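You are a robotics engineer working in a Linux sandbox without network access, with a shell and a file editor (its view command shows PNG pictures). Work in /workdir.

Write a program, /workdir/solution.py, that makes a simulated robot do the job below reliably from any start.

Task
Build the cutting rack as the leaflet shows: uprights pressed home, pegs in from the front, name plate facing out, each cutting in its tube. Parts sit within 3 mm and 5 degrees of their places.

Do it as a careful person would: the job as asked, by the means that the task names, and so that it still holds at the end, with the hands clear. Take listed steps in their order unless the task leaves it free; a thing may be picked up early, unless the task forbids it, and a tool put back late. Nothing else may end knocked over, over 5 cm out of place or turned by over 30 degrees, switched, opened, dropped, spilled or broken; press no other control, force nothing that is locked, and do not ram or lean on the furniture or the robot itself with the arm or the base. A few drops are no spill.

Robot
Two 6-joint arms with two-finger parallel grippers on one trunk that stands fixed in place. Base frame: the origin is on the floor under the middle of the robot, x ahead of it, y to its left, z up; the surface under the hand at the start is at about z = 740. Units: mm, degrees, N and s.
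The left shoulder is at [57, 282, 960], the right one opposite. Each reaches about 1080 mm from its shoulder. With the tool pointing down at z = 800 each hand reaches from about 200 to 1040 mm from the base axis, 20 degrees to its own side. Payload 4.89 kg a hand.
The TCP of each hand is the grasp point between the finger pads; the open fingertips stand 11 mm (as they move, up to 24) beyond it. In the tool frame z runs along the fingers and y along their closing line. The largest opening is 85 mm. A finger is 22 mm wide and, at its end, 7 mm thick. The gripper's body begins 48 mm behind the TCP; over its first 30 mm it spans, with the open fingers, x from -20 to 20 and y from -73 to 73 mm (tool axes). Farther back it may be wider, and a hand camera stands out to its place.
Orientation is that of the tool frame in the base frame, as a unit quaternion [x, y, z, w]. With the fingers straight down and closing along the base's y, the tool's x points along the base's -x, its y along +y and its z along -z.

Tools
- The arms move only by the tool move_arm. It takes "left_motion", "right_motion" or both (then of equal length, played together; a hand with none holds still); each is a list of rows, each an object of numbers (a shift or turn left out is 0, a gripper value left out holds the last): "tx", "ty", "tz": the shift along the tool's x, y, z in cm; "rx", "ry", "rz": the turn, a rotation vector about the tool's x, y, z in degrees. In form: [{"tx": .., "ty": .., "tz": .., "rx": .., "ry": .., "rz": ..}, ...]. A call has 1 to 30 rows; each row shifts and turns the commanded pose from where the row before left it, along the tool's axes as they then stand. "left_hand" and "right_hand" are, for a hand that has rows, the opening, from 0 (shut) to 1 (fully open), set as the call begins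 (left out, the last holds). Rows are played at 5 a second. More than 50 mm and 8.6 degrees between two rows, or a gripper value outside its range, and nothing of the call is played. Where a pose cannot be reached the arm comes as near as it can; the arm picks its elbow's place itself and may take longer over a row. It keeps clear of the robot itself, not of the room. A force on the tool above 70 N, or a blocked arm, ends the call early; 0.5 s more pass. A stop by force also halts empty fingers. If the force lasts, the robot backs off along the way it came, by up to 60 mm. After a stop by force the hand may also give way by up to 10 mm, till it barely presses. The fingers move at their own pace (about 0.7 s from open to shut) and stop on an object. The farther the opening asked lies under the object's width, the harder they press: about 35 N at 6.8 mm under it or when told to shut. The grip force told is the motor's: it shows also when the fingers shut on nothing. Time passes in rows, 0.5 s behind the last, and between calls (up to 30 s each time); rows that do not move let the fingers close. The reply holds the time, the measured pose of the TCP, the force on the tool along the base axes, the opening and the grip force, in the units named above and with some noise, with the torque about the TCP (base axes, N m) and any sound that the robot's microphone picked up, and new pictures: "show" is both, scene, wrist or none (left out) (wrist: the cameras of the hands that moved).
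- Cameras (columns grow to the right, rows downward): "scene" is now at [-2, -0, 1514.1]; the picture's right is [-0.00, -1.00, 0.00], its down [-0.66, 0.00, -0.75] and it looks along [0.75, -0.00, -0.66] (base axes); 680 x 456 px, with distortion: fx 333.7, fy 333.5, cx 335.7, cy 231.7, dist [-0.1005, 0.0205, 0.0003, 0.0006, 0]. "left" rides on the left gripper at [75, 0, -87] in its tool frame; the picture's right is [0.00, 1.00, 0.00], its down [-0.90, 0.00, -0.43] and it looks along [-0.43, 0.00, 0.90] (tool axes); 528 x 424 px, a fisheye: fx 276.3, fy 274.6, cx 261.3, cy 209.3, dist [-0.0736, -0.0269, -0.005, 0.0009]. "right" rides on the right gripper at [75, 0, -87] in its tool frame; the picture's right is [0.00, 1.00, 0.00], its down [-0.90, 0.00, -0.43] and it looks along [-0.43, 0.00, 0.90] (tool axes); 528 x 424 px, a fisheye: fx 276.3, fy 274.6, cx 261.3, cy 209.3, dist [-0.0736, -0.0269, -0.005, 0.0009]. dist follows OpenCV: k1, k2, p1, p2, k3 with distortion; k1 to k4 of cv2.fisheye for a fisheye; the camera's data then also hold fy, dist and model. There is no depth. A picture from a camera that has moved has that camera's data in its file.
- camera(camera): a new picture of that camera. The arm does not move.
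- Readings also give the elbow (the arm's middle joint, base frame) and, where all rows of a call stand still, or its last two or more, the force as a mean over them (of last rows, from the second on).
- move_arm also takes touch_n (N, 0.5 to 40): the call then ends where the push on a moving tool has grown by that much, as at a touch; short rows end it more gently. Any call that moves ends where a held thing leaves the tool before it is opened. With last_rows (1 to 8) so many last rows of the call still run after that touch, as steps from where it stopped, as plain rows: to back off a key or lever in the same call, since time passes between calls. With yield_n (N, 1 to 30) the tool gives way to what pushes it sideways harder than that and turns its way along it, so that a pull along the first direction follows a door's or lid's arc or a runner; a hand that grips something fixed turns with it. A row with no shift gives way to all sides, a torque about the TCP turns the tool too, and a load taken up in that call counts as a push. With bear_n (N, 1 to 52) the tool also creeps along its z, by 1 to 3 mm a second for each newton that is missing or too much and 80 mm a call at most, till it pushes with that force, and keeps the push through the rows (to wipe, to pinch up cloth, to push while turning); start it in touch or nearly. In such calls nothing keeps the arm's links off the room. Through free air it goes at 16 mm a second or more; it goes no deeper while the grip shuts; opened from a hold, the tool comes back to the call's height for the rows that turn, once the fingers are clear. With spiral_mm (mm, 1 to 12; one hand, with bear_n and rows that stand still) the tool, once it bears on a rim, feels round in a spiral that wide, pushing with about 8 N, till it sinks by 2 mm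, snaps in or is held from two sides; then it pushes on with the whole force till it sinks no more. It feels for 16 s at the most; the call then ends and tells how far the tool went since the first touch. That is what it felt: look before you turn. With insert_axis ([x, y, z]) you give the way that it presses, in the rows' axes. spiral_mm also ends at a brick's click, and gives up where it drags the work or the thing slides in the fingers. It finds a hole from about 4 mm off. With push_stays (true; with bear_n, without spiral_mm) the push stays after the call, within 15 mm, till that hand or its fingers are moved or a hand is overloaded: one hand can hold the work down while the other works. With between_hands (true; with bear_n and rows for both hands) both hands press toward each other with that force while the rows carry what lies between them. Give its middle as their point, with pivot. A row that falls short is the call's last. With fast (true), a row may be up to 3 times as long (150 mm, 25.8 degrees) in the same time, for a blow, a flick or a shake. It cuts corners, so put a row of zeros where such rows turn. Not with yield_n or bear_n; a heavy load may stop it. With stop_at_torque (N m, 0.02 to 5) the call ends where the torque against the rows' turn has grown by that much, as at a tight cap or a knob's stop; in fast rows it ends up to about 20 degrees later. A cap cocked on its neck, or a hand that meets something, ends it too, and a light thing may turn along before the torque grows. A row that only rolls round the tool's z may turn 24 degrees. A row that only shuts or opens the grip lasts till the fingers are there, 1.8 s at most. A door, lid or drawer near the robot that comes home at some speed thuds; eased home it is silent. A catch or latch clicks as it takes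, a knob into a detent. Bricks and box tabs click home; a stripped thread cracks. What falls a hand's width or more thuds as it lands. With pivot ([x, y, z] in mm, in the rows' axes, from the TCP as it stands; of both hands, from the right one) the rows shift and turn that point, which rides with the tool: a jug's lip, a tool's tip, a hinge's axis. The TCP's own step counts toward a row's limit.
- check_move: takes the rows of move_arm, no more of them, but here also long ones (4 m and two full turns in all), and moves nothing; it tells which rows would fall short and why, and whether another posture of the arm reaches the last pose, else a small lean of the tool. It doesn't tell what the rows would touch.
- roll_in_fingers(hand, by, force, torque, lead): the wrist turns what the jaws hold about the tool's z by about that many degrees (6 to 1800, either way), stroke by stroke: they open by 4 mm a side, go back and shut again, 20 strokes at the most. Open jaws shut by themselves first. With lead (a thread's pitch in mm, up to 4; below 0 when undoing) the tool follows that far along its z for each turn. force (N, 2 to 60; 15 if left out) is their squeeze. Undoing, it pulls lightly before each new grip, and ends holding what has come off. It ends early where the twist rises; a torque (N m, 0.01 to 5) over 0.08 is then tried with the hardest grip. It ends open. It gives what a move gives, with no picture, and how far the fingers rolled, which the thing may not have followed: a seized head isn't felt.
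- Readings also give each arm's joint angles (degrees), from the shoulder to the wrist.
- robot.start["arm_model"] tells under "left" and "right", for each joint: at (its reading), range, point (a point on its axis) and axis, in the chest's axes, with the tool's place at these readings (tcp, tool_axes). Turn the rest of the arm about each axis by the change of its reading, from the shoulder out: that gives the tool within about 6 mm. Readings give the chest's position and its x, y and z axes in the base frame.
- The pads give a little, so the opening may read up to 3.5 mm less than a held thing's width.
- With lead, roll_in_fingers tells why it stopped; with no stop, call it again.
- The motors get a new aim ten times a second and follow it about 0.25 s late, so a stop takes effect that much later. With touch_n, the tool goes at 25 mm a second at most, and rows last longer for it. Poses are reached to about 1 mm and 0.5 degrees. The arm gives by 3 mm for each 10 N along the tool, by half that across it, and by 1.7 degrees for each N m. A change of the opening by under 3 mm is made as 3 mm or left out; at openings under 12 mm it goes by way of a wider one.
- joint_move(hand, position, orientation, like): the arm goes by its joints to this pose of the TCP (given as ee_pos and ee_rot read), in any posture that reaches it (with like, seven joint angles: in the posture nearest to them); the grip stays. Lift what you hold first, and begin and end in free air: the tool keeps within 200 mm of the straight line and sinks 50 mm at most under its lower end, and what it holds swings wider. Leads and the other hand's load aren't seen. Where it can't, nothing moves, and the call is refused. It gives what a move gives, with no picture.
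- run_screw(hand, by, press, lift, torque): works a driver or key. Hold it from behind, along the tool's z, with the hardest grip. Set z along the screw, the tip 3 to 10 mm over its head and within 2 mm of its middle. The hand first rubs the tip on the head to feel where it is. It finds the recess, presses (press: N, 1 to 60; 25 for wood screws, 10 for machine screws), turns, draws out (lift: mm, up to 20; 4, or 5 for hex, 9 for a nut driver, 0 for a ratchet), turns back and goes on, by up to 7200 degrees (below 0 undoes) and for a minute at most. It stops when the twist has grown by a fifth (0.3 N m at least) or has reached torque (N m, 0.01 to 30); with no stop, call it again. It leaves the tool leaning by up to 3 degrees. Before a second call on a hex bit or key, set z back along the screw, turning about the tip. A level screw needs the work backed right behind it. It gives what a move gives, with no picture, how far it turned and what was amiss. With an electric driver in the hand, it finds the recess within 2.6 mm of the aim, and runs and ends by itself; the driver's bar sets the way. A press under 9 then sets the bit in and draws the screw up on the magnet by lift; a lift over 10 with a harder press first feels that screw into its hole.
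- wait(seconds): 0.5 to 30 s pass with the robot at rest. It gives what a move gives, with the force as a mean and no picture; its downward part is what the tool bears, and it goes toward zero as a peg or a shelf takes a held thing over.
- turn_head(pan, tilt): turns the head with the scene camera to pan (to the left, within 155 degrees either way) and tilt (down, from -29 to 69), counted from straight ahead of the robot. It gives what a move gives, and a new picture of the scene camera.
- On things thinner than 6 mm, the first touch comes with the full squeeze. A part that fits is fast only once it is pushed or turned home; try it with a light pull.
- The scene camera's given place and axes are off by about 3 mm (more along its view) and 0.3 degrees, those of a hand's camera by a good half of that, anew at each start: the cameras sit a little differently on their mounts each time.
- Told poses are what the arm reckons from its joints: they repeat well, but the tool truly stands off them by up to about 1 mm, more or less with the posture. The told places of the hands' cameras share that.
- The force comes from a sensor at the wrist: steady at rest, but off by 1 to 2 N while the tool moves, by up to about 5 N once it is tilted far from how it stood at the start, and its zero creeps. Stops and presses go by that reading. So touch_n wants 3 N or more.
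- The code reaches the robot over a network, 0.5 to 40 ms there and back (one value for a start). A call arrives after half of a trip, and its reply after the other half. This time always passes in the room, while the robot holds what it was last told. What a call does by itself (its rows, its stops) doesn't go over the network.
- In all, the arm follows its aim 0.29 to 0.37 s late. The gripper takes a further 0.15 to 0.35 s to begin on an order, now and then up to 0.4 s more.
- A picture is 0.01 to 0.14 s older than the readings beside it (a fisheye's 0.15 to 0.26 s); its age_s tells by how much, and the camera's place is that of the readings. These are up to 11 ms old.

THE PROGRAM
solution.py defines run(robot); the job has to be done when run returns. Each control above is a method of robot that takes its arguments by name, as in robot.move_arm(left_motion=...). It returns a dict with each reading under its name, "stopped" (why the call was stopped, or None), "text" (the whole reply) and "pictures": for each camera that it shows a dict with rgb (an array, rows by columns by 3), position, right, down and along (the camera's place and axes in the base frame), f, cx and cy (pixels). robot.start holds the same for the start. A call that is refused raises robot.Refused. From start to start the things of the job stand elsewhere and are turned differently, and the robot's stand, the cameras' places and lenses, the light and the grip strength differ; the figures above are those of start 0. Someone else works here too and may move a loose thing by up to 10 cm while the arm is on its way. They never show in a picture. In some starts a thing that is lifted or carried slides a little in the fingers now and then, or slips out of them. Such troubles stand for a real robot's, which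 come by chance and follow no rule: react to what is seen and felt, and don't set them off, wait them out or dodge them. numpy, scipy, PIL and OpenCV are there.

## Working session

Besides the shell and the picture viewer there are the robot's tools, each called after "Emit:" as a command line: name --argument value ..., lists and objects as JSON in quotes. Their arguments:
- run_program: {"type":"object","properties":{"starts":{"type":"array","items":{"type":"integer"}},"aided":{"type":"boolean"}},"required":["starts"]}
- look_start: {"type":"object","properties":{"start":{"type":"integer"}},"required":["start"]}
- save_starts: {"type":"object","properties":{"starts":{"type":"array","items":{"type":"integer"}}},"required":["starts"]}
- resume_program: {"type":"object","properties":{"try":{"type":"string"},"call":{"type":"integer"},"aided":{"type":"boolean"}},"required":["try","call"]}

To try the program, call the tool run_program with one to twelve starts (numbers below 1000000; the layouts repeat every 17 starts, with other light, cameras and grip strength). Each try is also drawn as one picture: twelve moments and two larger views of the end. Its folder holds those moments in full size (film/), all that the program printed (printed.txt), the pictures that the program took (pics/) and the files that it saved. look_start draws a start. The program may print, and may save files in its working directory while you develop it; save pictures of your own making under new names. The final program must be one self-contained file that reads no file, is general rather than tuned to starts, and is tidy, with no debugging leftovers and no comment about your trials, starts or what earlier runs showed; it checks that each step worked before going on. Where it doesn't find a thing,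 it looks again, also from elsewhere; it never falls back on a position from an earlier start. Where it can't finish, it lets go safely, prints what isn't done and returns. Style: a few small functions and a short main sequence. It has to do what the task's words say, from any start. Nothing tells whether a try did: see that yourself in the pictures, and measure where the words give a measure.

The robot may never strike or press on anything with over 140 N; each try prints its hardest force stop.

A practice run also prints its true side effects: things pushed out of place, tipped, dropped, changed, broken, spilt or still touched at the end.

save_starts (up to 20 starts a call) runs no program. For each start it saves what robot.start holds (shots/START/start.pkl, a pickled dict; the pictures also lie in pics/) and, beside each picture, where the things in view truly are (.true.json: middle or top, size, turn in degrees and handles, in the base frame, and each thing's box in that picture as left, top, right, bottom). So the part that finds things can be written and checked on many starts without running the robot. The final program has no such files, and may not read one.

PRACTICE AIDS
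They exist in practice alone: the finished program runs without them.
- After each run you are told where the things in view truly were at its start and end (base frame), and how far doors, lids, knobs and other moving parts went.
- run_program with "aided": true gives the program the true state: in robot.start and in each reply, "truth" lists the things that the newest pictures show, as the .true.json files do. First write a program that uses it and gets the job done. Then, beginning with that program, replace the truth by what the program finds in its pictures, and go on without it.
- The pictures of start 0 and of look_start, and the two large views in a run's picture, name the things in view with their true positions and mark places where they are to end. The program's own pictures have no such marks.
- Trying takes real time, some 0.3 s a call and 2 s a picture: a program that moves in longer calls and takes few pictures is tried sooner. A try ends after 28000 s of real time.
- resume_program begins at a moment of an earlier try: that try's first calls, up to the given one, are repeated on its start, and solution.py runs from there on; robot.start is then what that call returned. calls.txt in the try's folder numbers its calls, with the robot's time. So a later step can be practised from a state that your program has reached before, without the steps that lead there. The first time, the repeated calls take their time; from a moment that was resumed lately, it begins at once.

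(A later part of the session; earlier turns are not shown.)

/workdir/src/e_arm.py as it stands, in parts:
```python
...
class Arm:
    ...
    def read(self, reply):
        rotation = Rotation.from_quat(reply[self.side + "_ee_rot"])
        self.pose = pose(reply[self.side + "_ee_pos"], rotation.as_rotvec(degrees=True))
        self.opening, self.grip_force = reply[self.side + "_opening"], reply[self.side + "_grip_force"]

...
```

```bash
cd /workdir && cat src/a_geo.py src/c_view.py
```

```text
"""Builds the cutting rack of the leaflet.

Every thing on the table is a small model: boxes for clearance and sight lines, edges for
measuring. Colour finds a thing, its edges fix its pose. Each part is measured before it is
gripped, in the fingers, and again in its place. Units are mm, degrees and N; poses are 4x4.
"""
from collections import Counter
from contextlib import suppress
from dataclasses import dataclass
from functools import cached_property, lru_cache
from itertools import islice, product
from operator import itemgetter

import cv2
import numpy as np
from numpy.linalg import inv, norm
from scipy.ndimage import gaussian_filter1d, maximum_filter
from scipy.optimize import linear_sum_assignment
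from scipy.spatial.transform import Rotation

TABLE = 740.0
BENCH = np.array([(540, -650), (1120, 650)])
PLAN, PLAN_STEP = BENCH + [(-90, -120), (90, 120)], 2.5
X, Y, Z = np.eye(3)
CUBE = np.array(list(product((-1, 1), repeat=3)))
NO_BOXES = np.zeros((0, 4, 4))


class Trouble(Exception):
    """A step went otherwise than planned."""


# ---------------------------------------------------------------- geometry

def pose(position=(0, 0, 0), rotvec=(0, 0, 0)):
    result = np.eye(4)
    result[:3, :3] = Rotation.from_rotvec(rotvec, degrees=True).as_matrix()
    result[:3, 3] = position
    return result


def at(x=0, y=0, z=0, yaw=0):
    return pose((x, y, z), (0, 0, yaw))


DOWN = pose(rotvec=(0, 180, 0))


def apply(frame, points):
    return points @ frame[:3, :3].T + frame[:3, 3]


def unit(vectors):
    return vectors / (norm(vectors, axis=-1, keepdims=True) + 1e-9)


def rotvec(frame):
    return Rotation.from_matrix(frame[:3, :3]).as_rotvec(degrees=True)


def yaw_of(frame):
    return np.degrees(np.arctan2(frame[1, 0], frame[0, 0]))


def distance(a, b):
    return norm(a[:3, 3] - b[:3, 3])


def angle(a, b):
    return norm(rotvec(inv(a) @ b))


def turn(rotvec, centre):
    return pose(centre, rotvec) @ pose(np.negative(centre))


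def box(x, y, z):
    """The matrix that maps the cube -1..1 to a box; each side is a range or a half width."""
    spans = np.array([(-s, s) if np.isscalar(s) else s for s in (x, y, z)], float)
    return at(*spans.mean(1)) @ np.diag([*abs(spans[:, 1] - spans[:, 0]) / 2, 1])


def grown(boxes, margin):
    half = norm(boxes[:, :3, :3], axis=1, keepdims=True)
    result = boxes.copy()
    result[:, :3, :3] *= np.maximum(half + margin, 0.2) / half
    return result


def gaps(some, others):
    """The gap between each of some boxes and each of the others, or less; below 0 they overlap."""
    a, b = np.broadcast_arrays(some[:, None, :3], others[None, :, :3])
    result = (abs(a[..., 3] - b[..., 3]) - abs(a[..., :3]).sum(-1) - abs(b[..., :3]).sum(-1)).max(-1)
    near = result < 10
    a, b = a[near], b[near]
    edges_a, edges_b = (unit(m[..., :3].swapaxes(1, 2)) for m in (a, b))
    across = np.cross(edges_a[:, :, None], edges_b[:, None]).reshape(-1, 9, 3)
    axes = np.concatenate([edges_a, edges_b, unit(across + 1e-6)], axis=1)
    apart = abs(axes @ (a[..., 3:] - b[..., 3:]))[..., 0]
    result[near] = (apart - abs(axes @ a[..., :3]).sum(-1) - abs(axes @ b[..., :3]).sum(-1)).max(-1)
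    return result


def hidden(eye, points, boxes):
    """Tells for each point whether one of the boxes lies between it and the eye."""
    result = np.zeros(points.shape[:-1], bool)
    for to_cube in inv(boxes):
        start = apply(to_cube, eye)
        way = apply(to_cube, points) - start + 1e-12
        low, high = (-1 - start) / way, (1 - start) / way
        enter, leave = np.minimum(low, high).max(-1), np.maximum(low, high).min(-1)
        result |= (enter < leave) & (enter < 1) & (leave > 0)
    return result


# ---------------------------------------------------------------- seeing

class View:
    """A picture with its camera's pose, and the boxes of the hands that stand in it."""

    def __init__(self, picture, mount, hands):
        self.lens, self.hands = picture, hands
        self.rgb = picture["rgb"].astype(np.float32)
        axes = np.column_stack([picture[name] for name in ("right", "down", "along")])
        self.pose = pose(picture["position"], rotvec(axes)) @ mount

    @property
    def eye(self):
        return self.pose[:3, 3]

    def project(self, points, mount=np.eye(4)):
        x, y, z = np.moveaxis(apply(inv(self.pose @ mount), points), -1, 0)
        k = self.lens["dist"]
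        if self.lens["model"] == "fisheye":
            radius = np.hypot(x, y) + 1e-9
            off = np.minimum(np.arctan2(radius, z), 1.2)
            scale = off * np.polyval([*k[::-1], 1], off ** 2) / radius
            u, v = x * scale, y * scale
        else:
            x, y = x / z, y / z
            r2 = x * x + y * y
            scale = np.polyval([k[4], k[1], k[0], 1], r2)
            u = x * scale + 2 * k[2] * x * y + k[3] * (r2 + 2 * x * x)
            v = y * scale + 2 * k[3] * x * y + k[2] * (r2 + 2 * y * y)
        return np.stack([self.lens["cx"] + self.lens["f"] * u, self.lens["cy"] + self.lens["fy"] * v], -1)

    def shows(self, points, boxes):
        """Tells which points lie in the picture, hidden neither by the boxes nor by a hand."""
        pixels = self.project(points)
        inside = ((pixels > 4) & (pixels < np.array(self.rgb.shape[1::-1]) - 5)).all(-1)
        ahead = unit(points - self.eye) @ self.pose[:3, 2] > 0.55
        return inside & ahead & ~hidden(self.eye, points, np.concatenate([boxes, self.hands]))

    def sample(self, pixels):
        return cv2.remap(self.rgb, pixels.astype(np.float32), None, cv2.INTER_CUBIC,
                         borderMode=cv2.BORDER_REPLICATE)

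    def colours(self, points):
        """The colours that the picture has at a grid of points; NaN where it doesn't show them."""
        red, green, blue = np.moveaxis(np.log(self.sample(self.project(points)).clip(0) + 8), -1, 0)
        return np.where(self.shows(points, NO_BOXES)[..., None], np.dstack([red - green, blue - green, green]), np.nan)

    @cached_property
    def table_colour(self):
        colours = self.colours(table_grid(BENCH, 5))
        blueness = colours[..., 1] - colours[..., 0]
        return np.median(colours[blueness >= np.nanpercentile(blueness, 66)], axis=0)

    @cached_property
    def plan(self):
        """The picture's colours laid out on the table's plane, less the table's."""
        return self.colours(table_grid(PLAN, PLAN_STEP)) - self.table_colour

    def cells(self, points):
        """The row and column in the plan where points show."""
        sight = points - self.eye
        ground = self.eye[:2] + sight[..., :2] * (TABLE - self.eye[2]) / sight[..., 2:]
        return np.rint((ground - PLAN[0]) / PLAN_STEP).clip(-9999, 9999).astype(np.int32)

    def likeness(self, colour, boxes):
        """How much the plan looks like that colour, from 0 to 1; NaN where the boxes cover it."""
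        hue, off = np.array(colour[:2]), self.plan - colour
        share = self.plan[..., :2] @ hue / (hue @ hue)
        aside = off[..., :2] @ unit(hue[::-1] * (1, -1))
        image = np.clip(1.5 * share - 0.2, 0, 1) * np.exp(-(aside / 0.25) ** 2 - (off[..., 2] / 1.1) ** 2)
        for part in boxes:
            self.paint(image, part, np.nan)
        return image

    def evidence(self, colours, things):
        """How much more the plan has one of the colours than that of the known things, and their tops."""
        known = np.full((*self.plan.shape[:2], 4), (0, 0, 0, TABLE))
        for thing in sorted(things, key=lambda thing: highest(thing.boxes)):
            for part in grown(thing.boxes, 0 if thing.kind.colour else 3):
                self.paint(known, part, (*(thing.kind.colour or [np.nan] * 3), highest(part[None])))
        bare = cv2.erode(np.uint8(norm(self.plan[..., :2], axis=2) < 0.07), np.ones((5, 5)))
        table = cv2.fillConvexPoly(np.zeros_like(bare), cv2.convexHull(np.argwhere(bare)[:, ::-1].copy()), 1)
        *own, usual = (norm((self.plan - other) * (1, 1, 0.3), axis=2) for other in (*colours, known[..., :3]))
        contrast = 2 * (usual - np.min(own, axis=0)) / (usual + np.min(own, axis=0))
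        return np.nan_to_num(contrast).clip(-1, 1) * table, known[..., 3]

    def paint(self, image, part, value):
        cv2.fillConvexPoly(image, cv2.convexHull(self.cells(apply(part, CUBE))[:, ::-1].copy()), value)


def table_grid(area, step):
    return np.dstack(np.broadcast_arrays(*np.ix_(*(np.arange(*span, step) for span in area.T)), TABLE))


def pick_out(image, cells):
    return image[tuple(np.moveaxis(cells.clip(0, np.array(image.shape[:2]) - 1), -1, 0))]


def sightings(kind, rest, views, boxes, area):
    """Poses on the table where the colour steps as it would at the kind's outline, best first."""
    edges = moved(rest, np.concatenate(kind.edges))
    edges = edges[norm(edges[:, 2] + edges[:, 3], axis=1) > 1.1]
    middle = edges[:, 0].mean(0)
    edges[:, 0] -= middle
    endwise = abs(edges[:, 2, 0] + edges[:, 3, 0]) > abs(edges[:, 2, 1] + edges[:, 3, 1])
    edges = np.concatenate([half[np.linspace(0, len(half) - 1, 24).astype(int)]
                            for half in (edges[endwise], edges[~endwise])])
    spots = table_grid(area, kind.grain).reshape(-1, 3) + middle * Z
    step = np.degrees(1.4 * kind.grain / norm(edges[:, 0, :2], axis=1).max())
    yaws = np.arange(-kind.yaws, kind.yaws, step)
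    total, count = np.zeros((2, len(yaws), len(spots)))
    for view in views:
        image = view.likeness(kind.colour, boxes)
        near = pick_out(maximum_filter(image > 0.5, kind.grain), view.cells(spots))
        for i, yaw in enumerate(yaws):
            points, _, face_a, face_b = moved(at(yaw=yaw), edges).swapaxes(0, 1)
            outward = (face_a + face_b) * (0.4 * kind.grain + 0.5)
            inner, outer = (pick_out(image, view.cells(spots[near, None] + points + k * outward)) for k in (-1, 1))
            a, b = ((view.eye - spots[near]) @ face.T - (points * face).sum(1) for face in (face_a, face_b))
            rise = np.where(a * b < 0, inner - outer, np.nan)
            total[i, near] += np.nansum(rise, axis=1)
            count[i, near] += np.isfinite(rise).sum(1)
    scores = total / (count + 15)
    while scores.max() > 0.2:
        i, j = np.unravel_index(np.argmax(scores), scores.shape)
        yield scores[i, j], at(*spots[j], yaws[i]) @ at(*-middle) @ rest
        scores[np.ix_(abs(yaws - yaws[i]) < 2.5 * step, norm(spots - spots[j], axis=1) < 2.5 * kind.grain)] = 0


def tumbles(kind, views, things, last):
    """Poses, however turned, where a part that fell from its last pose would explain the views; best first."""
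    colours = PLATE_FACES if kind is PLATE else [kind.colour]
    rng, maps = np.random.default_rng(0), [view.evidence(colours, things) for view in views]
    points, along, face_a, face_b = rng.permutation(np.concatenate(kind.edges))[:80].swapaxes(0, 1)
    inward = np.where(face_b.any(1, keepdims=True), -face_a - face_b, np.cross(along, face_a))
    skin = points + 2.5 * inward - kind.middle

    def score(points):
        total = np.zeros(points.shape[:-1])
        for view, (image, tops) in zip(views, maps):
            cells = view.cells(points)
            total += pick_out(image, cells) * (points[..., 2] > pick_out(tops, cells))
        return total / len(views)

    spots = rng.uniform((*last[:2, 3] - 150, TABLE), (*last[:2, 3] + 150, TABLE + 110), (100000, 3))
    spots = spots[np.argsort(-score(spots))[:1200]]
    turns, scores = Rotation.random(len(spots), rng).as_matrix(), np.full(len(spots), -np.inf)
    turns[::3] = last[:3, :3]
    for size in np.geomspace(30, 3, 150):
        steps = size * rng.normal(size=(2, *spots.shape)) * rng.random((2, *spots.shape)) ** 2
        new_spots, new_turns = spots + steps[0], turns @ Rotation.from_rotvec(steps[1] / kind.levers).as_matrix()
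        turned = skin @ new_turns.swapaxes(1, 2)
        new_spots[:, 2] = np.maximum(new_spots[:, 2], TABLE + 1 - turned[..., 2].min(1))
        new = score(new_spots[:, None] + turned).mean(1)
        better = new > scores
        spots[better], turns[better], scores[better] = new_spots[better], new_turns[better], new[better]
        keep = np.argsort(-scores)[:round(0.985 * len(spots))]
        spots, turns, scores = spots[keep], turns[keep], scores[keep]
    given = []
    for spot, axes in zip(spots[scores > 0.2], turns):
        place = pose(spot, rotvec(axes)) @ at(*-kind.middle)
        place = min((place @ twin for twin in kind.twins), key=lambda twin: angle(twin, last))
        if all(angle(place, other) > 20 or distance(place, other) > 15 for other in given):
            given.append(place)
            yield place


def visible_edges(view, edges, boxes):
    """The samples of the edges that a view shows; of a round face only the outline counts."""
    sight = unit(view.eye - edges[:, 0])
    facing = np.einsum("nij,nj->ni", edges[:, 2:], sight)
    smooth = (edges[:, 2] * edges[:, 3]).sum(1) > 0.9
    keep = np.where(smooth, facing.prod(1) < 0, facing.max(1) > 0.15)
    keep &= abs((sight * edges[:, 1]).sum(1)) < 0.98
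    return edges[keep][view.shows(edges[keep, 0], boxes)]


def contrast_across(view, pixels, along, across, offsets, blur):
    """How clearly an edge runs at each offset across each sample, from 0 to 1."""
    lines = pixels[:, None] + offsets[:, None] * across[:, None]
    profile = np.mean([view.sample(lines + k * along[:, None]) for k in (-1.5, -0.5, 0.5, 1.5)], 0)
    step = offsets[1] - offsets[0]
    slope = norm(gaussian_filter1d(profile, blur / step, axis=1, order=1), axis=2) / step
    return slope / (slope + 4 + 0.02 * profile.mean(2))


def probe(shown, trace, x, reach):
    """Looks across the edges up to `reach` pixels to either side of where parameters x put them.

    Gives the offsets, the contrast there, and how each sample moves with each parameter.
    """
    offsets = np.linspace(-reach - 1.5, reach + 1.5, 61)
    contrast, motion = [], []
    for view, edges in shown:
        pixels = trace(x, view, edges[:, 0])
        along = unit(trace(x, view, edges[:, 0] + 0.1 * edges[:, 1]) - pixels)
        across = along[:, ::-1] * (-1, 1)
        contrast.append(contrast_across(view, pixels, along, across, offsets, max(0.6, reach / 20)))
        motion.append(np.transpose([((trace(x + d, view, edges[:, 0]) - pixels) * across).sum(1) * 100
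                                    for d in np.eye(len(x)) / 100]))
    return offsets, np.concatenate(contrast), np.concatenate(motion)


def best_jump(offsets, contrast, motion, scale):
    """Of many steps of about that scale, the one that lays most samples on edges."""
    steps = np.random.default_rng(0).normal(size=(3000, motion.shape[1])) * scale
    steps[0] = 0
    index = np.rint((steps @ motion.T - offsets[0]) / (offsets[1] - offsets[0]))
    index = np.clip(index, 0, len(offsets) - 1).astype(int)
    score = maximum_filter(contrast, (1, 3))[np.arange(len(contrast)), index].mean(1)
    return steps[np.argmax(score - 0.002 * (steps ** 2).sum(1))]


def nearest_edges(offsets, contrast, reach):
    """For each sample the offset of the edge that it belongs to, and that edge's contrast."""
    before, here, after = contrast[:, :-2], contrast[:, 1:-1], contrast[:, 2:]
    peaks = here * (here >= before) * (here > after)
    best = np.argmax(peaks * np.exp(-(offsets[1:-1] / reach) ** 2), axis=1)
    a, b, c, strength = (v[np.arange(len(best)), best] for v in (before, here, after, peaks))
    fine = np.clip((a - c) / (2 * (a - 2 * b + c) - 1e-9), -1, 1)
    return offsets[1:-1][best] + fine * (offsets[1] - offsets[0]), strength


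def align(edges, views, boxes, frame, spread):
    """Fits edges (base frame) to the views.

    `spread` says how far they may shift and turn about the axes of `frame`, and with six more
    values how far the camera may on its mount. Gives the edges' motion, the mount's, and the
    share of the visible samples that then lie on an edge.
    """
    free = np.flatnonzero(spread)

    def motions(x):
        full = np.zeros(12)
        full[free] = x * np.asarray(spread)[free]
        return frame @ pose(full[:3], full[3:6]) @ inv(frame), pose(full[6:9], full[9:])

    def trace(x, view, points):
        motion, mount = motions(x)
        return view.project(apply(motion, points), mount)

    shown = [(view, visible_edges(view, edges, boxes)) for view in views]
    shown = [(view, seen) for view, seen in shown if len(seen) >= 12]
    x = np.zeros(len(free))
    if not shown:
        return *motions(x), 0.0
    sway = np.percentile(norm(probe(shown, trace, x, 1)[2], axis=1), 80)
    for scale in (1, 0.5, 0.25, 0.12):
        if sway * scale > 1:
            x += best_jump(*probe(shown, trace, x, 3 * sway * scale), scale)
    for reach in (2.5, 1.8, 1.5):
        offsets, contrast, motion = probe(shown, trace, x, reach)
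        miss, strength = nearest_edges(offsets, contrast, reach)
        for _ in range(5):
            weight = strength ** 2 / (1 + (miss / (reach / 3.5)) ** 2) ** 2
            step = np.linalg.solve(motion.T * weight @ motion + np.eye(len(x)), motion.T @ (weight * miss) - x)
            x, miss = x + step, miss - motion @ step
    pixels_per_mm = np.concatenate([view.lens["f"] / norm(seen[:, 0] - view.eye, axis=1) for view, seen in shown])
    return *motions(x), np.mean((abs(miss) < np.maximum(0.8, 0.55 * pixels_per_mm)) & (strength > 0.3))
```

```bash
cd /workdir && cat dev/wrap.py dev/exp6.py dev/cl.py; python3 dev/cl.py 053 | head -60
```

```text
# ======================= DEV HARNESS =======================
import pickle as _pk, io as _io, time as _time, traceback as _tb, os as _os, sys as _sys
_KINDS={k.name:k for k in globals().values() if isinstance(k,Kind)}
_S=dict(n=0,clock=0,fit=0,log=None,job=None,t0=_time.time())
np.set_printoptions(precision=1,suppress=True,linewidth=200)
def _log(*a):
    if _S['log']: _S['log'].write(f"[{_S['n']}|{_S['clock']:.0f}] "+' '.join(map(str,a))+'\n'); _S['log'].flush()
def _p(T): return ' '.join(f'{v:.1f}' for v in T[:3,3])+' / '+' '.join(f'{v:.2f}' for v in rotvec(T))
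class _Robot:
    def __init__(s,r): s._r=r; s.start=r.start; s.Refused=r.Refused
    def __getattr__(s,name):
        f=getattr(s._r,name)
        def call(**kw):
            rep=f(**kw); _S['n']+=1; _S['clock']=rep.get('clock',_S['clock']); _S['rep']=rep if 'clock' in rep else _S.get('rep')
            if rep.get('truth'): _S['truth']=rep['truth']
            if (rep.get('stopped') and 'as much as was asked' not in rep['stopped']) or 'sound' in rep['text'] or 'heard' in rep['text']: _log('  !!',(rep.get('stopped') or '')[:150],'|',[l for l in rep['text'].split('\n') if 'sound' in l or 'heard' in l])
            _S['text']=rep['text']
            return rep
        return call
class _Pk(_pk.Pickler):
    def persistent_id(s,o):
        if isinstance(o,Kind): return ('kind',o.name)
        if isinstance(o,_Robot): return ('robot',)
        if isinstance(o,type) and globals().get(o.__name__) is o and o.__module__==Kind.__module__: return ('class',o.__name__)
class _Un(_pk.Unpickler):
    def persistent_load(s,i): return _KINDS[i[1]] if i[0]=='kind' else globals()[i[1]] if i[0]=='class' else _S.get('robot')
def _view_state(v): return dict(lens={**v.lens,'rgb':cv2.imencode('.png',v.lens['rgb'])[1]},pose=v.pose,hands=v.hands)
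def _wrap(cls,name,before=None,after=None):
    if not hasattr(cls,name): return
    f=getattr(cls,name)
    def g(*a,**k):
        c=before(*a,**k) if before else None
        try: r=f(*a,**k)
        except Trouble as e:
            if not getattr(e,'seen',0): _log('TROUBLE in',name,':',e); e.seen=1
            raise
        if after: after(r,c,*a,**k)
        return r
    setattr(cls,name,g)
def _after_follow(r,c,s,path,**o):
    rep=_S['rep']; h=s.side
    if h+'_hand' in o: _log(f"  {h[0]} grip {o[h+'_hand']*85:.1f} ->",s.opening,rep[h+'_grip_force'],'F',rep[h+'_ft_force'],r or '')
    elif o or r or distance(s.pose,path[-1])>4: _log(f'  {h[0]} move',*(f'{k}={v}' for k,v in o.items()),'err',s.pose[:3,3]-path[-1][:3,3],f'{rotvec(s.pose@inv(path[-1]))[2]:.2f}yaw F',rep[h+'_ft_force'],'T%.2f'%rep[h+'_torque'][2],s.opening,(r or '')[:18])
def _after_look(v,c,s,*a):
    v.id=_S['n']; _pk.dump(_view_state(v),open(f'v{v.id}.pkl','wb'))
def _before_fit(b,t,views,spread,frame=None,**k):
    if not _S.get('searching'):
        with open(f"f{_S['fit']}.pkl",'wb') as f: _Pk(f).dump((b,t,[getattr(v,'id',0) for v in views],spread,frame))
    return t.pose
def _after_fit(r,c,b,t,views,spread,frame=None,**k):
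    if _S.get('searching'): return
    F=at(*c[:3,3]) if frame is None else frame; d=inv(F)@t.pose@inv(c)@F
    _log(f"  fit{_S['fit']} v{getattr(views[0],'id',0)} {t.kind.name}{' HELD' if isinstance(t.seat.owner,Arm) else ''} sup {float(r):.2f} d {_p(d)}"+(f'  at {t.pose[0,3]:.1f} {t.pose[1,3]:.1f} {yaw_of(t.pose):.2f}' if t.seat.owner is None else '')); _S['fit']+=1
def _before_search(b,t,views,*a,**k):
    with open(f"s{_S['n']}_{b.things.index(t)}.pkl",'wb') as f: _Pk(f).dump((b,t,[getattr(v,'id',0) for v in views],a,k))
    _S['searching']=1
def _after_search(r,c,b,t,*a,**k):
    _S['searching']=0; _log('  search',t.kind.name,r,_p(t.pose))
def _plan_txt(p,part):
    T=part.pose@p.tool; return f'{p.arm.side} cost {p.cost:.1f} w {p.width} o {p.opening} at {p.tool[:3,3]} z {np.round(T[:3,2],2).tolist()} yaw {yaw_of(T@DOWN):.0f} spare {float(p.arm.spare(T)):.0f}'
_wrap(Arm,'follow',after=_after_follow); _wrap(Arm,'look',after=_after_look); _wrap(Job,'head_view',after=_after_look)
_wrap(Bench,'fit',_before_fit,_after_fit); _wrap(Bench,'search',_before_search,_after_search)
def _before_trace(b,t,views,last):
    with open(f"t{_S['n']}.pkl",'wb') as f: _Pk(f).dump((b,t,[v.id for v in views],last))
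    _S['searching']=1
def _after_trace(r,c,b,t,*a):
    _S['searching']=0; _log('  TRACE',t.kind.name,r,apply(t.pose,t.kind.middle),'up',np.round(t.pose[2,:3],2).tolist())
_wrap(Bench,'trace',_before_trace,_after_trace)
_wrap(Job,'pick',lambda j,p,part,*a:_log('PICK',part.kind.name,part.plant or '',part.pose[:3,3],_plan_txt(p,part)))
_wrap(Job,'place',lambda j,p,part,seat,*a:_log('PLACE',part.kind.name,seat.pose[:3,3]))
_wrap(Job,'calibrate',after=lambda r,c,j,arm,*a:_log('MOUNT',arm.side,_p(arm.mount)))
for _n in ('travel','locate','check_hold','press','survey','next_move','find'): _wrap(Job,_n)
_wrap(Job,'recover',lambda j,p,part,*a:_log('RECOVER',part.kind.name),lambda r,c,j,p,part,*a:_log('RECOVERED',part.seat.owner and part.seat.owner.kind.name,_p(part.pose)))
_wrap(Arm,'feel_in',after=lambda r,c,a:_log('SPIRAL',[l for l in _S['text'].split(chr(10)) if 'first touch' in l],(_S['rep']['stopped'] or '')[28:90]))
_install=Job.install
def _inst(j,kind,*a,**k):
    i=_S.get('i',0); _S['i']=i+1
    if RESUME and i<_S['skip']: return j.done[i]
    with open(f'ck{i}.pkl','wb') as f: _Pk(f).dump((j,_S['n']))
    _log(f"=== STEP {i} {kind.name} (resume call {_S['n']}) real {_time.time()-_S['t0']:.0f}")
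    if i>=STOP: raise KeyboardInterrupt
    return _install(j,kind,*a,**k)
Job.install=_inst
_run=run
def run(robot):
    _S['log']=open('log.txt','w'); r=_S['robot']=_Robot(robot); _S['t0']=_time.time()
    if RESUME:
        j,_S['n']=_Un(open(RESUME,'rb')).load(); _S['skip']=len(j.done)
        Job.__init__=lambda s,robot: s.__dict__.update(j.__dict__); Job.survey=lambda s:None
    try: _run(r)
    except KeyboardInterrupt: pass
    except Exception: _log(_tb.format_exc()); print(_tb.format_exc().split(chr(10))[-2])
    _log('END real',round(_time.time()-_S['t0']))
# ---- injected drops
_travel=Job.travel
def _travel_drop(j,arm,goal):
    load=[t for t in j.bench.things if t.seat.owner is arm]; step=_S.get('i',0)-1
    if not load or step not in DROPS or step in _S.setdefault('dropped',set()): return _travel(j,arm,goal)
    _S['dropped'].add(step); part=load[0]; path=plan_route(j.bench,arm,goal)
    rng=np.random.default_rng(int(abs(j.base.pose[:2,3]).sum()*1000)+step)
    k=int(rng.integers(0,max(1,len(path)-2))); w=arm.opening
    if TILT:
        k=int(len(path)*rng.uniform(.3,.7)); arm.follow(path[:k]); up=at(z=max(0,TABLE+(70 if part.kind is UPRIGHT else 0)-lowest(part.boxes)))@arm.pose
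        if part.kind is UPRIGHT: up=pose((*(j.base.pose@at(-10,arm.sign*100))[:2,3],up[2,3]),rotvec(up))
        else:
            c=max((j.base.pose@at(x,y,10) for x in (-140,-120,-100,-80) for y in range(-420,0,20)),key=lambda c:gaps((c@box(1,1,1))[None],j.bench.boxes(without=load)).min())
            up=pose((*c[:2,3],TABLE+70),rotvec(up))
        _travel(j,arm,turn((rng.uniform(-25,25),rng.choice([-20,20]),0),up[:3,3])@up); path=[arm.pose]*9; k=0
    if k: arm.follow(path[:k])
    arm.follow(path[k:k+3],**{arm.side+'_hand':min(1,(w+9)/85)}); arm.grip(max(0,w-8))
    _log('INJECTED DROP',part.kind.name,k,len(path),_p(part.pose))
    if COLLECT:
        c=part.pose[:3,3]; j.bench.things.remove(part); arm.grip(85)
        vs=[j.look_at(c+np.array((dx,dy,0))) for dx,dy in ((0,0),(0,130),(110,0),(0,-130),(-110,0))]
        with open(f'drop{step}.pkl','wb') as f: _Pk(f).dump((j,part.kind,part.pose,[v.id for v in vs],_S['n']))
        raise _Skip
    raise Trouble('a move ended early: injected drop')
Job.travel=_travel_drop
class _Skip(Exception): pass
_inst2=Job.install
def _inst3(j,kind,*a,**k):
    try: return _inst2(j,kind,*a,**k)
    except _Skip: return None
    except Trouble as e:
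        if not DROPS or _S['i']-1 not in (0,4,5): raise
        print('step failed:',e); j.bench.things=[t for t in j.bench.things if t.kind is not kind or t in j.done or distance(t.pose,_S.get('first',{}).get(t,t.pose))<5]
Job.install=_inst3
_wrap(Job,'survey',after=lambda r,c,j:_S.update(first={t:t.pose for t in j.bench.things}))

def _b(j):
    rng=np.random.default_rng(1); all_grips=list(CUTTING.grips)
    for rep,part in product(range(5),j.bench.all(CUTTING)):
        seat=part.seat; part.snags=()
        CUTTING.grips=all_grips if rep<2 else [(c+rng.uniform(0,60),w,t) for c,w,t in all_grips]
        plan=plan_grip(j.bench,j.arms,part,seat,seat); arm=plan.arm
        if not arm: continue
        home=min((Seat(seat.owner,p,(0,0,74)) for _,p,_ in CONTENTS[BLOCK]),key=lambda s:distance(s.pose,seat.pose))
        try:
            j.pick(plan,part)
            j.travel(arm,pose(j.base.pose[:3,3]+(-20,0,230),rotvec(at(yaw=rng.uniform(-25,25))@arm.pose)))
            j.place(plan,part,home)
        except Trouble as e:
            print(e)
            try: j.recover(plan,part,[seat,home])
            except Trouble as e: print(e); return
Job.build=_b
import glob,re,sys
for f in sorted(glob.glob(f'/workdir/runs/{sys.argv[1]}*/log.txt')):
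    out=[]
    for l in open(f):
        m=re.search(r'grip (2[56]\.\d) -> ([\d.]+) ([\d.]+)',l)
        if m: out.append(m[2][1:])
        if 'TROUBLE' in l: out.append('<'+l.split('TROUBLE in ')[1].strip()[:50]+'>')
    print(f[14:-8].replace('start',''),' '.join(out))
053_13 6.2 6.2 7.0 6.2 7.0 7.4 7.0 5.8 6.2 6.2 6.2 7.0 7.0 7.0 7.0 <check_hold : the cutting is not in the fingers> <recover : a cutting has fallen>
053_204 6.4 6.8 6.8 6.4 6.8 7.2 6.4 6.4 6.8 6.8 <check_hold : the cutting is not in the fingers> 6.8 6.8 6.0 6.8 <pick : the cutting is not between the fingers> 7.2 6.4 6.8 6.8 6.4 6.8 6.8 6.4 6.4 7.2 6.4
053_208 6.9 6.9 6.0 6.9 7.1 6.5 6.5 6.9 6.9 6.5 6.9 6.9 6.9 6.5 6.5 <check_hold : the cutting is not in the fingers> 7.1 6.5 6.9 6.5 6.9 6.9 <check_hold : the cutting is not in the fingers> 7.1 6.5 6.9 6.9 6.0 6.5 7.1 6.5 6.9 <check_hold : the cutting is not in the fingers>
053_212 6.7 6.7 6.7 6.7 6.7 6.7 6.1 6.4 6.4 6.4 6.4 6.7 6.7 6.7 6.7 <check_hold : the cutting is not in the fingers> 6.7 6.1 6.4 6.7 <pick : the cutting is not between the fingers> 6.1 6.4 6.7 6.1 6.4 6.4 <check_hold : the cutting is not in the fingers> 6.7 6.7 6.7 6.7 6.4
053_23 6.8 6.8 6.0 6.4 6.4 6.4 6.4 6.4 6.4 6.8 6.8 6.0 6.8 6.8 6.8 6.4 6.4 6.8 7.2 6.4 6.4 6.8 <pick : the cutting is not between the fingers> 6.8 6.4 6.8 6.8 6.8 6.4 6.4 6.8 <place : the cutting does not go in> <place : the cutting does not go in>
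053_27 6.4 6.4 6.8 6.8 6.8 6.8 7.2 6.4 6.4 6.8 6.4 6.8 6.8 6.8 6.4 6.4 6.8 6.8 <check_hold : the cutting is not in the fingers> 6.4 6.8 6.8 7.2 6.4 6.8 7.2
```

```bash
cd /workdir && for d in runs/053*; do echo "#### $d"; grep -n -B9 -A2 "TROUBLE" $d/log.txt | grep -v "cutting block" | cut -c1-170; done | head -170
```

```text
#### runs/053_start13
421-[461|788]   fit255 v461 cutting sup 0.89 d 0.0 -0.0 -0.0 / 0.07 -0.04 0.00
422-[463|790]   l grip 26.3 -> 27.0 0.7 F [1.0, -0.3, 1.0] 
423-[464|794]   l move touch_n=25 err [-0.3 -0.2  0.3] -0.00yaw F [1.4, 0.1, -0.1] T-0.05 27.4 
424-[466|796]   fit256 v466 cutting HELD sup 0.79 d 0.0 0.2 0.0 / -0.00 0.00 0.00
425-[466|796]   fit257 v466 cutting HELD sup 0.79 d -0.0 0.3 0.4 / -0.01 0.01 0.00
426-[466|796]   fit258 v466 cutting HELD sup 0.78 d -0.0 0.1 0.1 / -0.01 0.02 -0.00
427-[467|801]   !!  | ['heard: thud']
428-[467|801] PLACE cutting [975.3 417.3 815. ]
429:[477|814] TROUBLE in check_hold : the cutting is not in the fingers
430-[477|814] RECOVER cutting
431-[485|822]   l grip 35.0 -> 35.0 0.2 F [1.0, 0.2, 0.5] 
434-[489|828]   fit261 v489 cutting sup 0.62 d 0.1 -0.0 0.0 / -0.01 0.01 -0.00
437-[492|830]   fit264 v492 cutting sup 0.77 d 0.3 -0.2 0.1 / 0.04 0.07 -0.00
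438:[492|830] TROUBLE in recover : a cutting has fallen
439-[493|835] END real 838
#### runs/053_start204
275-[308|546] PICK cutting inch plant [956.9 453.1 815. ] left cost 7.9 w 28 o 35 at [-1.5 -0.  27.3] z [0.07, 0.01, -1.0] yaw 96 spare 30
276-[310|550]   l grip 35.0 -> 34.8 0.0 F [-0.8, -0.1, 0.5] 
278-[312|551]   fit170 v312 cutting sup 0.63 d 0.1 -0.0 0.0 / 0.01 0.01 -0.00
279-[314|556]   l move touch_n=6 err [-0.  -0.4 -0.3] 0.33yaw F [-0.7, 0.0, 0.1] T0.00 34.8 
281-[316|558]   fit172 v316 cutting sup 0.75 d -0.1 0.0 -0.0 / -0.07 -0.06 -0.00
282-[318|560]   l grip 26.3 -> 26.8 0.2 F [0.1, 0.2, -0.1] 
283-[321|566]   l move touch_n=25 err [-0.1  0.1 -0.1] 0.00yaw F [0.1, -0.8, -0.8] T-0.03 26.8 
284:[330|574] TROUBLE in check_hold : the cutting is not in the fingers
285-[330|574] RECOVER cutting
286-[338|583]   l grip 35.0 -> 34.8 0.0 F [-0.2, -0.5, -1.0] 
--
374-[426|741]   fit228 v426 cutting sup 0.62 d 0.1 0.3 0.1 / -0.03 0.00 -0.00
375-[426|741] PICK cutting coleus [896.9 446.5 815. ] left cost 4.9 w 28 o 35 at [ 0.   0.  27.4] z [0.0, -0.0, -1.0] yaw -94 spare 71
376-[429|751]   l grip 35.0 -> 34.8 0.0 F [-0.9, -0.5, -0.3] 
378-[431|752]   fit230 v431 cutting sup 0.66 d -0.0 -0.0 0.0 / 0.01 -0.03 0.00
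379-[433|757]   l move touch_n=6 err [ 0.6 -0.1 -0.1] -0.09yaw F [-0.4, -0.1, -0.5] T0.01 34.8 
381-[435|758]   fit232 v435 cutting sup 0.77 d -0.3 0.0 0.0 / 0.05 -0.10 -0.00
382-[437|760]   l grip 26.3 -> 26.8 0.0 F [-0.2, -0.5, -0.7] 
383:[444|767] TROUBLE in pick : the cutting is not between the fingers
384-[444|767] RECOVER cutting
385-[445|769]   l grip 35.0 -> 34.8 0.1 F [-0.8, -0.4, -0.5] 
#### runs/053_start208
421-[454|790] PICK cutting inch plant [831.1 532.6 814.9] left cost 4.3 w 28 o 42 at [ 1.4 -0.  26.3] z [-0.06, -0.02, -1.0] yaw 109 spare 110
422-[456|794]   l grip 42.0 -> 42.3 0.1 F [-0.4, -0.6, -0.1] 
424-[458|795]   fit263 v458 cutting sup 0.71 d -0.2 0.1 0.0 / 0.01 -0.09 0.00
425-[460|800]   l move touch_n=6 err [0.3 0.4 0.2] 0.21yaw F [-1.3, -0.7, 0.6] T-0.01 42.1 
427-[462|801]   fit265 v462 cutting sup 0.72 d -0.0 0.3 0.1 / -0.16 -0.08 -0.00
428-[464|804]   l grip 26.3 -> 26.5 0.3 F [-1.1, -0.3, 0.6] 
429-[465|808]   l move touch_n=25 err [-1.2  0.   0.3] 0.00yaw F [-1.2, 0.7, 0.3] T0.00 26.0 
430:[474|816] TROUBLE in check_hold : the cutting is not in the fingers
431-[474|816] RECOVER cutting
432-[482|824]   l grip 42.0 -> 42.3 0.0 F [-1.7, 0.4, 0.3] 
--
580-[634|1094] PICK cutting inch plant [830.9 532.7 815. ] left cost 6.8 w 28 o 42 at [ 1.5  1.4 27.3] z [-0.02, -0.14, -0.99] yaw 110 spare 115
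581-[636|1098]   l grip 42.0 -> 41.6 0.0 F [-1.6, -0.3, 0.0] 
583-[638|1099]   fit355 v638 cutting sup 0.66 d -0.1 0.2 0.0 / 0.01 -0.02 -0.00
584-[640|1104]   l move touch_n=6 err [0.7 0.9 1.1] 0.16yaw F [-0.9, -0.2, 0.0] T0.05 41.6 
586-[642|1105]   fit357 v642 cutting sup 0.82 d -0.2 -0.2 -0.0 / 0.02 -0.05 0.00
587-[644|1108]   l grip 26.3 -> 26.9 0.9 F [-1.2, 0.4, -0.4] 
588-[645|1112]   l move touch_n=25 err [-0.4 -1.1  0.5] 0.00yaw F [-1.5, -0.1, -1.2] T0.02 26.9 
589:[654|1120] TROUBLE in check_hold : the cutting is not in the fingers
590-[654|1120] RECOVER cutting
591-[662|1128]   l grip 42.0 -> 41.6 0.0 F [-1.3, -0.5, -1.2] 
--
824-[902|1549] PICK cutting pothos [ 815.7 -270.2  815. ] right cost 5.3 w 28 o 35 at [-0.  -0.  26.4] z [0.0, -0.0, -1.0] yaw 112 spare 138
825-[904|1555]   r grip 35.0 -> 35.6 0.1 F [-0.2, -0.7, -2.1] 
827-[906|1556]   fit506 v906 cutting sup 0.76 d -0.0 -0.1 -0.0 / -0.01 0.02 -0.00
828-[908|1561]   r move touch_n=6 err [ 0.3 -0.3 -0.6] -0.23yaw F [0.4, -0.2, -1.1] T0.00 35.2 
830-[910|1562]   fit508 v910 cutting sup 0.75 d -0.1 -0.0 0.0 / 0.02 -0.01 0.00
831-[912|1564]   r grip 26.3 -> 26.9 1.3 F [0.0, 0.1, -1.5] 
832-[913|1569]   r move touch_n=25 err [ 0.3 -0.1 -0.2] -0.00yaw F [0.1, 0.1, -2.1] T-0.04 26.5 
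833:[922|1577] TROUBLE in check_hold : the cutting is not in the fingers
834-[922|1577] RECOVER cutting
835-[930|1585]   r grip 35.0 -> 35.6 0.0 F [0.1, 0.4, -2.0] 
#### runs/053_start212
418-[454|788] PICK cutting inch plant [939.3 429.  815. ] left cost 9.1 w 28 o 35 at [-1.5  1.4 27.3] z [0.13, -0.06, -0.99] yaw -56 spare 63
419-[456|792]   l grip 35.0 -> 34.8 0.1 F [0.6, 0.1, 0.8] 
421-[458|792]   fit261 v458 cutting sup 0.57 d -0.1 0.2 -0.0 / -0.10 -0.07 -0.00
422-[460|798]   l move touch_n=6 err [-0.3  0.  -1.1] -0.25yaw F [0.7, 0.3, 1.2] T-0.01 34.8 
424-[462|799]   fit263 v462 cutting sup 0.84 d -0.5 -0.1 0.1 / -0.07 -0.11 -0.00
425-[464|801]   l grip 26.3 -> 26.7 0.4 F [1.1, 0.4, 0.7] 
426-[465|805]   l move touch_n=25 err [-0.1 -0.1 -1.3] 0.00yaw F [0.4, -0.2, 0.2] T-0.02 26.7 
427:[474|814] TROUBLE in check_hold : the cutting is not in the fingers
428-[474|814] RECOVER cutting
429-[482|822]   l grip 35.0 -> 34.8 0.0 F [0.4, 0.1, -0.1] 
--
522-[575|985]   fit321 v575 cutting sup 0.61 d -0.0 -0.1 -0.1 / 0.10 -0.04 0.00
523-[575|985] PICK cutting coleus [840.8 361.1 815. ] left cost 4.7 w 28 o 42 at [-1.5  0.3 27.3] z [0.06, 0.03, -1.0] yaw -65 spare 142
524-[578|996]   l grip 42.0 -> 42.0 0.1 F [-0.8, 0.3, 0.7] 
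526-[580|997]   fit323 v580 cutting sup 0.61 d -0.3 0.1 -0.0 / -0.06 -0.05 0.00
527-[582|1002]   l move touch_n=6 err [-0.5 -0.1 -0.5] 0.20yaw F [-1.1, 0.8, 0.6] T0.00 41.7 
529-[584|1003]   fit325 v584 cutting sup 0.65 d -0.2 -0.1 0.0 / 0.09 0.04 -0.01
530-[586|1006]   l grip 26.3 -> 26.7 0.1 F [-0.5, 0.3, 0.3] 
531:[593|1012] TROUBLE in pick : the cutting is not between the fingers
532-[593|1012] RECOVER cutting
533-[594|1014]   l grip 42.0 -> 42.0 0.0 F [-0.8, 0.4, 0.7] 
--
679-[743|1276] PICK cutting coleus [840.6 361.1 815. ] left cost 4.4 w 28 o 35 at [-0.   0.  27.4] z [0.0, 0.0, -1.0] yaw -46 spare 125
680-[746|1286]   l grip 35.0 -> 35.1 0.0 F [-0.4, 0.8, 0.1] 
682-[748|1287]   fit417 v748 cutting sup 0.66 d -0.1 -0.0 0.0 / 0.04 -0.03 0.00
683-[750|1292]   l move touch_n=6 err [ 0.7 -0.1  0.1] 0.04yaw F [-0.8, 0.6, 0.2] T0.01 35.1 
685-[752|1293]   fit419 v752 cutting sup 0.71 d 0.1 0.0 0.0 / 0.05 0.05 0.00
686-[754|1296]   l grip 26.3 -> 26.4 0.7 F [-0.4, 1.3, 0.3] 
687-[755|1300]   l move touch_n=25 err [-0.1  0.   0.5] 0.00yaw F [-0.2, 0.4, -0.5] T-0.02 26.4 
688:[764|1308] TROUBLE in check_hold : the cutting is not in the fingers
689-[764|1308] RECOVER cutting
690-[772|1316]   l grip 35.0 -> 35.1 0.0 F [-0.4, 0.9, -0.8] 
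#### runs/053_start23
604-[641|1141]   fit378 v641 cutting sup 0.57 d 0.1 -0.0 -0.0 / 0.00 0.02 -0.00
605-[641|1141] PICK cutting coleus [871.9 518.9 815. ] left cost 4.9 w 28 o 35 at [-0.  -0.  27.4] z [-0.0, 0.0, -1.0] yaw 59 spare 90
606-[644|1151]   l grip 35.0 -> 34.8 0.1 F [0.3, -0.7, 0.1] 
608-[646|1152]   fit380 v646 cutting sup 0.69 d 0.0 0.0 -0.0 / -0.01 0.04 -0.00
609-[648|1157]   l move touch_n=6 err [-0.5 -0.5 -0.2] -0.08yaw F [1.1, -0.4, 0.2] T-0.04 34.8 
611-[650|1158]   fit382 v650 cutting sup 0.71 d -0.1 0.0 0.0 / -0.03 -0.04 -0.00
612-[652|1160]   l grip 26.3 -> 26.8 0.0 F [0.5, -0.1, -0.1] 
613:[659|1168] TROUBLE in pick : the cutting is not between the fingers
614-[659|1168] RECOVER cutting
615-[660|1169]   l grip 35.0 -> 34.8 0.1 F [0.9, -0.9, -0.1] 
--
873-[922|1615]   fit543 v922 cutting HELD sup 0.95 d 0.0 -0.0 -0.5 / -0.00 -0.00 0.00
874-[922|1615]   fit544 v922 cutting HELD sup 0.85 d 0.0 0.0 -0.5 / 0.00 -0.00 0.00
876-[923|1616]   l move touch_n=5 err [-0.5  0.   4.4] 0.03yaw F [-1.2, 1.7, 1.2] T-0.21 26.8 stopped in row 2 (
877-[925|1617]   fit546 v925 cutting HELD sup 0.90 d 0.0 -0.0 -0.0 / -0.00 -0.00 0.00
878-[925|1617]   fit547 v925 cutting HELD sup 0.90 d 0.0 -0.0 -0.4 / -0.00 -0.00 0.00
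879-[925|1617]   fit548 v925 cutting HELD sup 0.80 d 0.1 -0.0 -0.3 / -0.00 -0.00 0.00
881-[926|1622]   l move touch_n=25 err [ 0.   0.1 -0.4] 0.00yaw F [-1.8, 1.5, -0.7] T-0.20 26.8 
882:[926|1622] TROUBLE in place : the cutting does not go in
883-[926|1622] RECOVER cutting
884-[926|1622] PLACE cutting [983.4 474.4 814.9]
--
928-[960|1672]   fit579 v960 cutting HELD sup 0.68 d -0.0 -0.0 -1.2 / 0.00 0.00 0.00
929-[960|1672]   fit580 v960 cutting HELD sup 0.74 d -0.0 -0.0 -0.5 / -0.00 0.00 0.00
931-[961|1673]   l move touch_n=5 err [-0.2  0.7  4.4] -0.02yaw F [-1.7, 1.3, 0.4] T-0.21 26.8 stopped in row 2 (
932-[963|1674]   fit582 v963 cutting HELD sup 0.79 d -0.0 -0.0 -0.0 / -0.00 0.00 0.00
933-[963|1674]   fit583 v963 cutting HELD sup 0.79 d -0.1 0.0 -1.0 / 0.00 0.00 -0.00
934-[963|1674]   fit584 v963 cutting HELD sup 0.74 d -0.0 0.0 -0.5 / 0.00 0.00 0.00
936-[964|1679]   l move touch_n=25 err [ 0.1 -1.2 -0.3] 0.00yaw F [-1.7, 1.0, -0.6] T-0.20 26.8 
937:[964|1679] TROUBLE in place : the cutting does not go in
938-[965|1684]   l move touch_n=4 err [-0.2  0.1 17.4] -0.03yaw F [-1.9, 1.1, 0.7] T-0.21 26.8 stopped in row 21 
939-[966|1685]   l grip 42.0 -> 41.6 0.1 F [-1.6, 1.0, 0.0] 
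#### runs/053_start27
531-[564|1009] PICK cutting pothos [ 938.8 -384.3  815. ] right cost 7.5 w 28 o 35 at [-0.  -0.  27.4] z [-0.0, 0.0, -1.0] yaw 93 spare 28
532-[566|1013]   r grip 35.0 -> 35.6 0.0 F [-1.0, -0.1, 1.1] 
534-[568|1014]   fit326 v568 cutting sup 0.66 d 0.1 0.1 0.0 / 0.01 0.03 -0.00
535-[570|1020]   r move touch_n=6 err [-0.6  0.4 -0.5] -0.15yaw F [-0.6, -0.1, 1.0] T0.01 35.6 
537-[572|1021]   fit328 v572 cutting sup 0.64 d 0.1 -0.1 -0.0 / -0.01 0.05 -0.00
538-[574|1023]   r grip 26.3 -> 26.8 0.3 F [-1.2, -0.2, 1.5] 
539-[575|1028]   r move touch_n=25 err [ 0.1 -0.2  0.3] 0.00yaw F [-1.0, -0.1, 0.8] T-0.02 26.4 
540:[584|1036] TROUBLE in check_hold : the cutting is not in the fingers
541-[584|1036] RECOVER cutting
542-[592|1044]   r grip 35.0 -> 35.6 0.1 F [-0.7, -0.2, 1.0] 
```

```bash
cd /workdir && cat > dev/thud.py <<'E'
import glob,re,collections
cnt=collections.Counter()
for f in sorted(glob.glob('/workdir/runs/*/log.txt')):
    L=open(f).read().split('\n'); last=''; n=0
    for i,l in enumerate(L):
        if '] PICK' in l: last=l; n+=1; cnt[l.split('PICK ')[1].split()[0]]+=1
        if ('thud' in l or 'left the' in l or 'leaves' in l or 'slip' in l) and '!!' in l:
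            if any('INJECTED' in m for m in L[i:i+8]): continue
            print(f[14:-8],n,last.split('] ')[1][:24] if last else '',l[:130])
print(cnt)
E
python3 dev/thud.py | head -70
```

```text
013_start0 5 PICK cutting pothos [ 81 [373|637]   !! stopped in row 3 (right hand): the held thing left the tool; the commanded pose is now the measured one | []
014_start0 0  [399|670]   !! stopped in row 1 (right hand): the held thing left the tool; the commanded pose is now the measured one | []
015_start0 0  [494|804]   !!  | ['heard: thud']
018_start3 6 PICK peg  [ 612.4 -131.6 [185|319]   !! stopped in row 8 (left hand): the held thing left the tool; the commanded pose is now the measured one | []
018_start6 5 PICK peg  [692.2 423.5 7 [171|308]   !!  | ['heard: thud']
021_start8 4 PICK green rail  [971.5  [142|242]   !! stopped in row 8 (right hand): the held thing left the tool; the commanded pose is now the measured one | []
024_start17 4 PICK green rail  [987.3  [151|271]   !! stopped in row 19 (left hand): the held thing left the tool; the commanded pose is now the measured one | []
024_start18 5 PICK peg  [747.3 397.8 7 [178|325]   !! stopped in row 26 (left hand): the held thing left the tool; the commanded pose is now the measured one | ['heard: 
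024_start18 18 PICK cutting inch plant  [558|945]   !! stopped in row 1 (left hand): the held thing left the tool; the commanded pose is now the measured one | []
024_start19 19 PICK cutting coleus [ 86 [567|961]   !! stopped in row 1 (right hand): the held thing left the tool; the commanded pose is now the measured one | []
024_start31 6 PICK peg  [603.6 475.9 7 [207|336]   !! stopped in row 6 (left hand): the held thing left the tool; the commanded pose is now the measured one | ['heard: t
024_start31 8 PICK name plate  [ 643.  [267|430]   !! stopped in row 15 (right hand): the held thing left the tool; the commanded pose is now the measured one | ['heard:
028_start112 4 PICK green rail  [978.6  [155|275]   !! stopped in row 11 (right hand): the held thing left the tool; the commanded pose is now the measured one | []
028_start115 4 PICK green rail  [978.   [171|316]   !! stopped in row 11 (right hand): the held thing left the tool; the commanded pose is now the measured one | []
031_start128 4 PICK green rail  [954.4  [190|318]   !! stopped in row 9 (right hand): the held thing left the tool; the commanded pose is now the measured one | []
031_start135 3 PICK dark rail  [615.1 - [131|229]   !! stopped in row 7 (right hand): the held thing left the tool; the commanded pose is now the measured one | ['heard: 
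039_start113 4 PICK green rail  [1011.9 [239|326]   !! stopped in row 5 (right hand): the held thing left the tool; the commanded pose is now the measured one | []
041_start103 5 PICK upright  [776.3 -89 [221|438]   !! stopped in row 4 (left hand): the held thing left the tool; the commanded pose is now the measured one | []
042_start103 3 PICK dark rail  [705.5   [134|231]   !! stopped in row 11 (left hand): the held thing left the tool; the commanded pose is now the measured one | []
042_start103 3 PICK dark rail  [705.5   [135|233]   !!  | ['heard: thud, thud']
045_start205 4 PICK green rail  [977.3  [208|325]   !! stopped in row 4 (right hand): the held thing left the tool; the commanded pose is now the measured one | []
045_start211 18 PICK cutting inch plant  [692|1010]   !! stopped in row 1 (left hand): the held thing left the tool; the commanded pose is now the measured one | []
045_start212 18 PICK cutting coleus [ 93 [647|1009]   !! stopped in row 1 (right hand): the held thing left the tool; the commanded pose is now the measured one | []
048_start13 0  [556|673]   !! stopped in row 1 (left hand): the held thing left the tool; the commanded pose is now the measured one | []
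053_start13 15 PICK cutting inch plant  [467|801]   !!  | ['heard: thud']
Counter({'cutting': 379, 'tube': 210, 'upright': 209, 'peg': 191, 'dark': 138, 'green': 102, 'name': 62})
```

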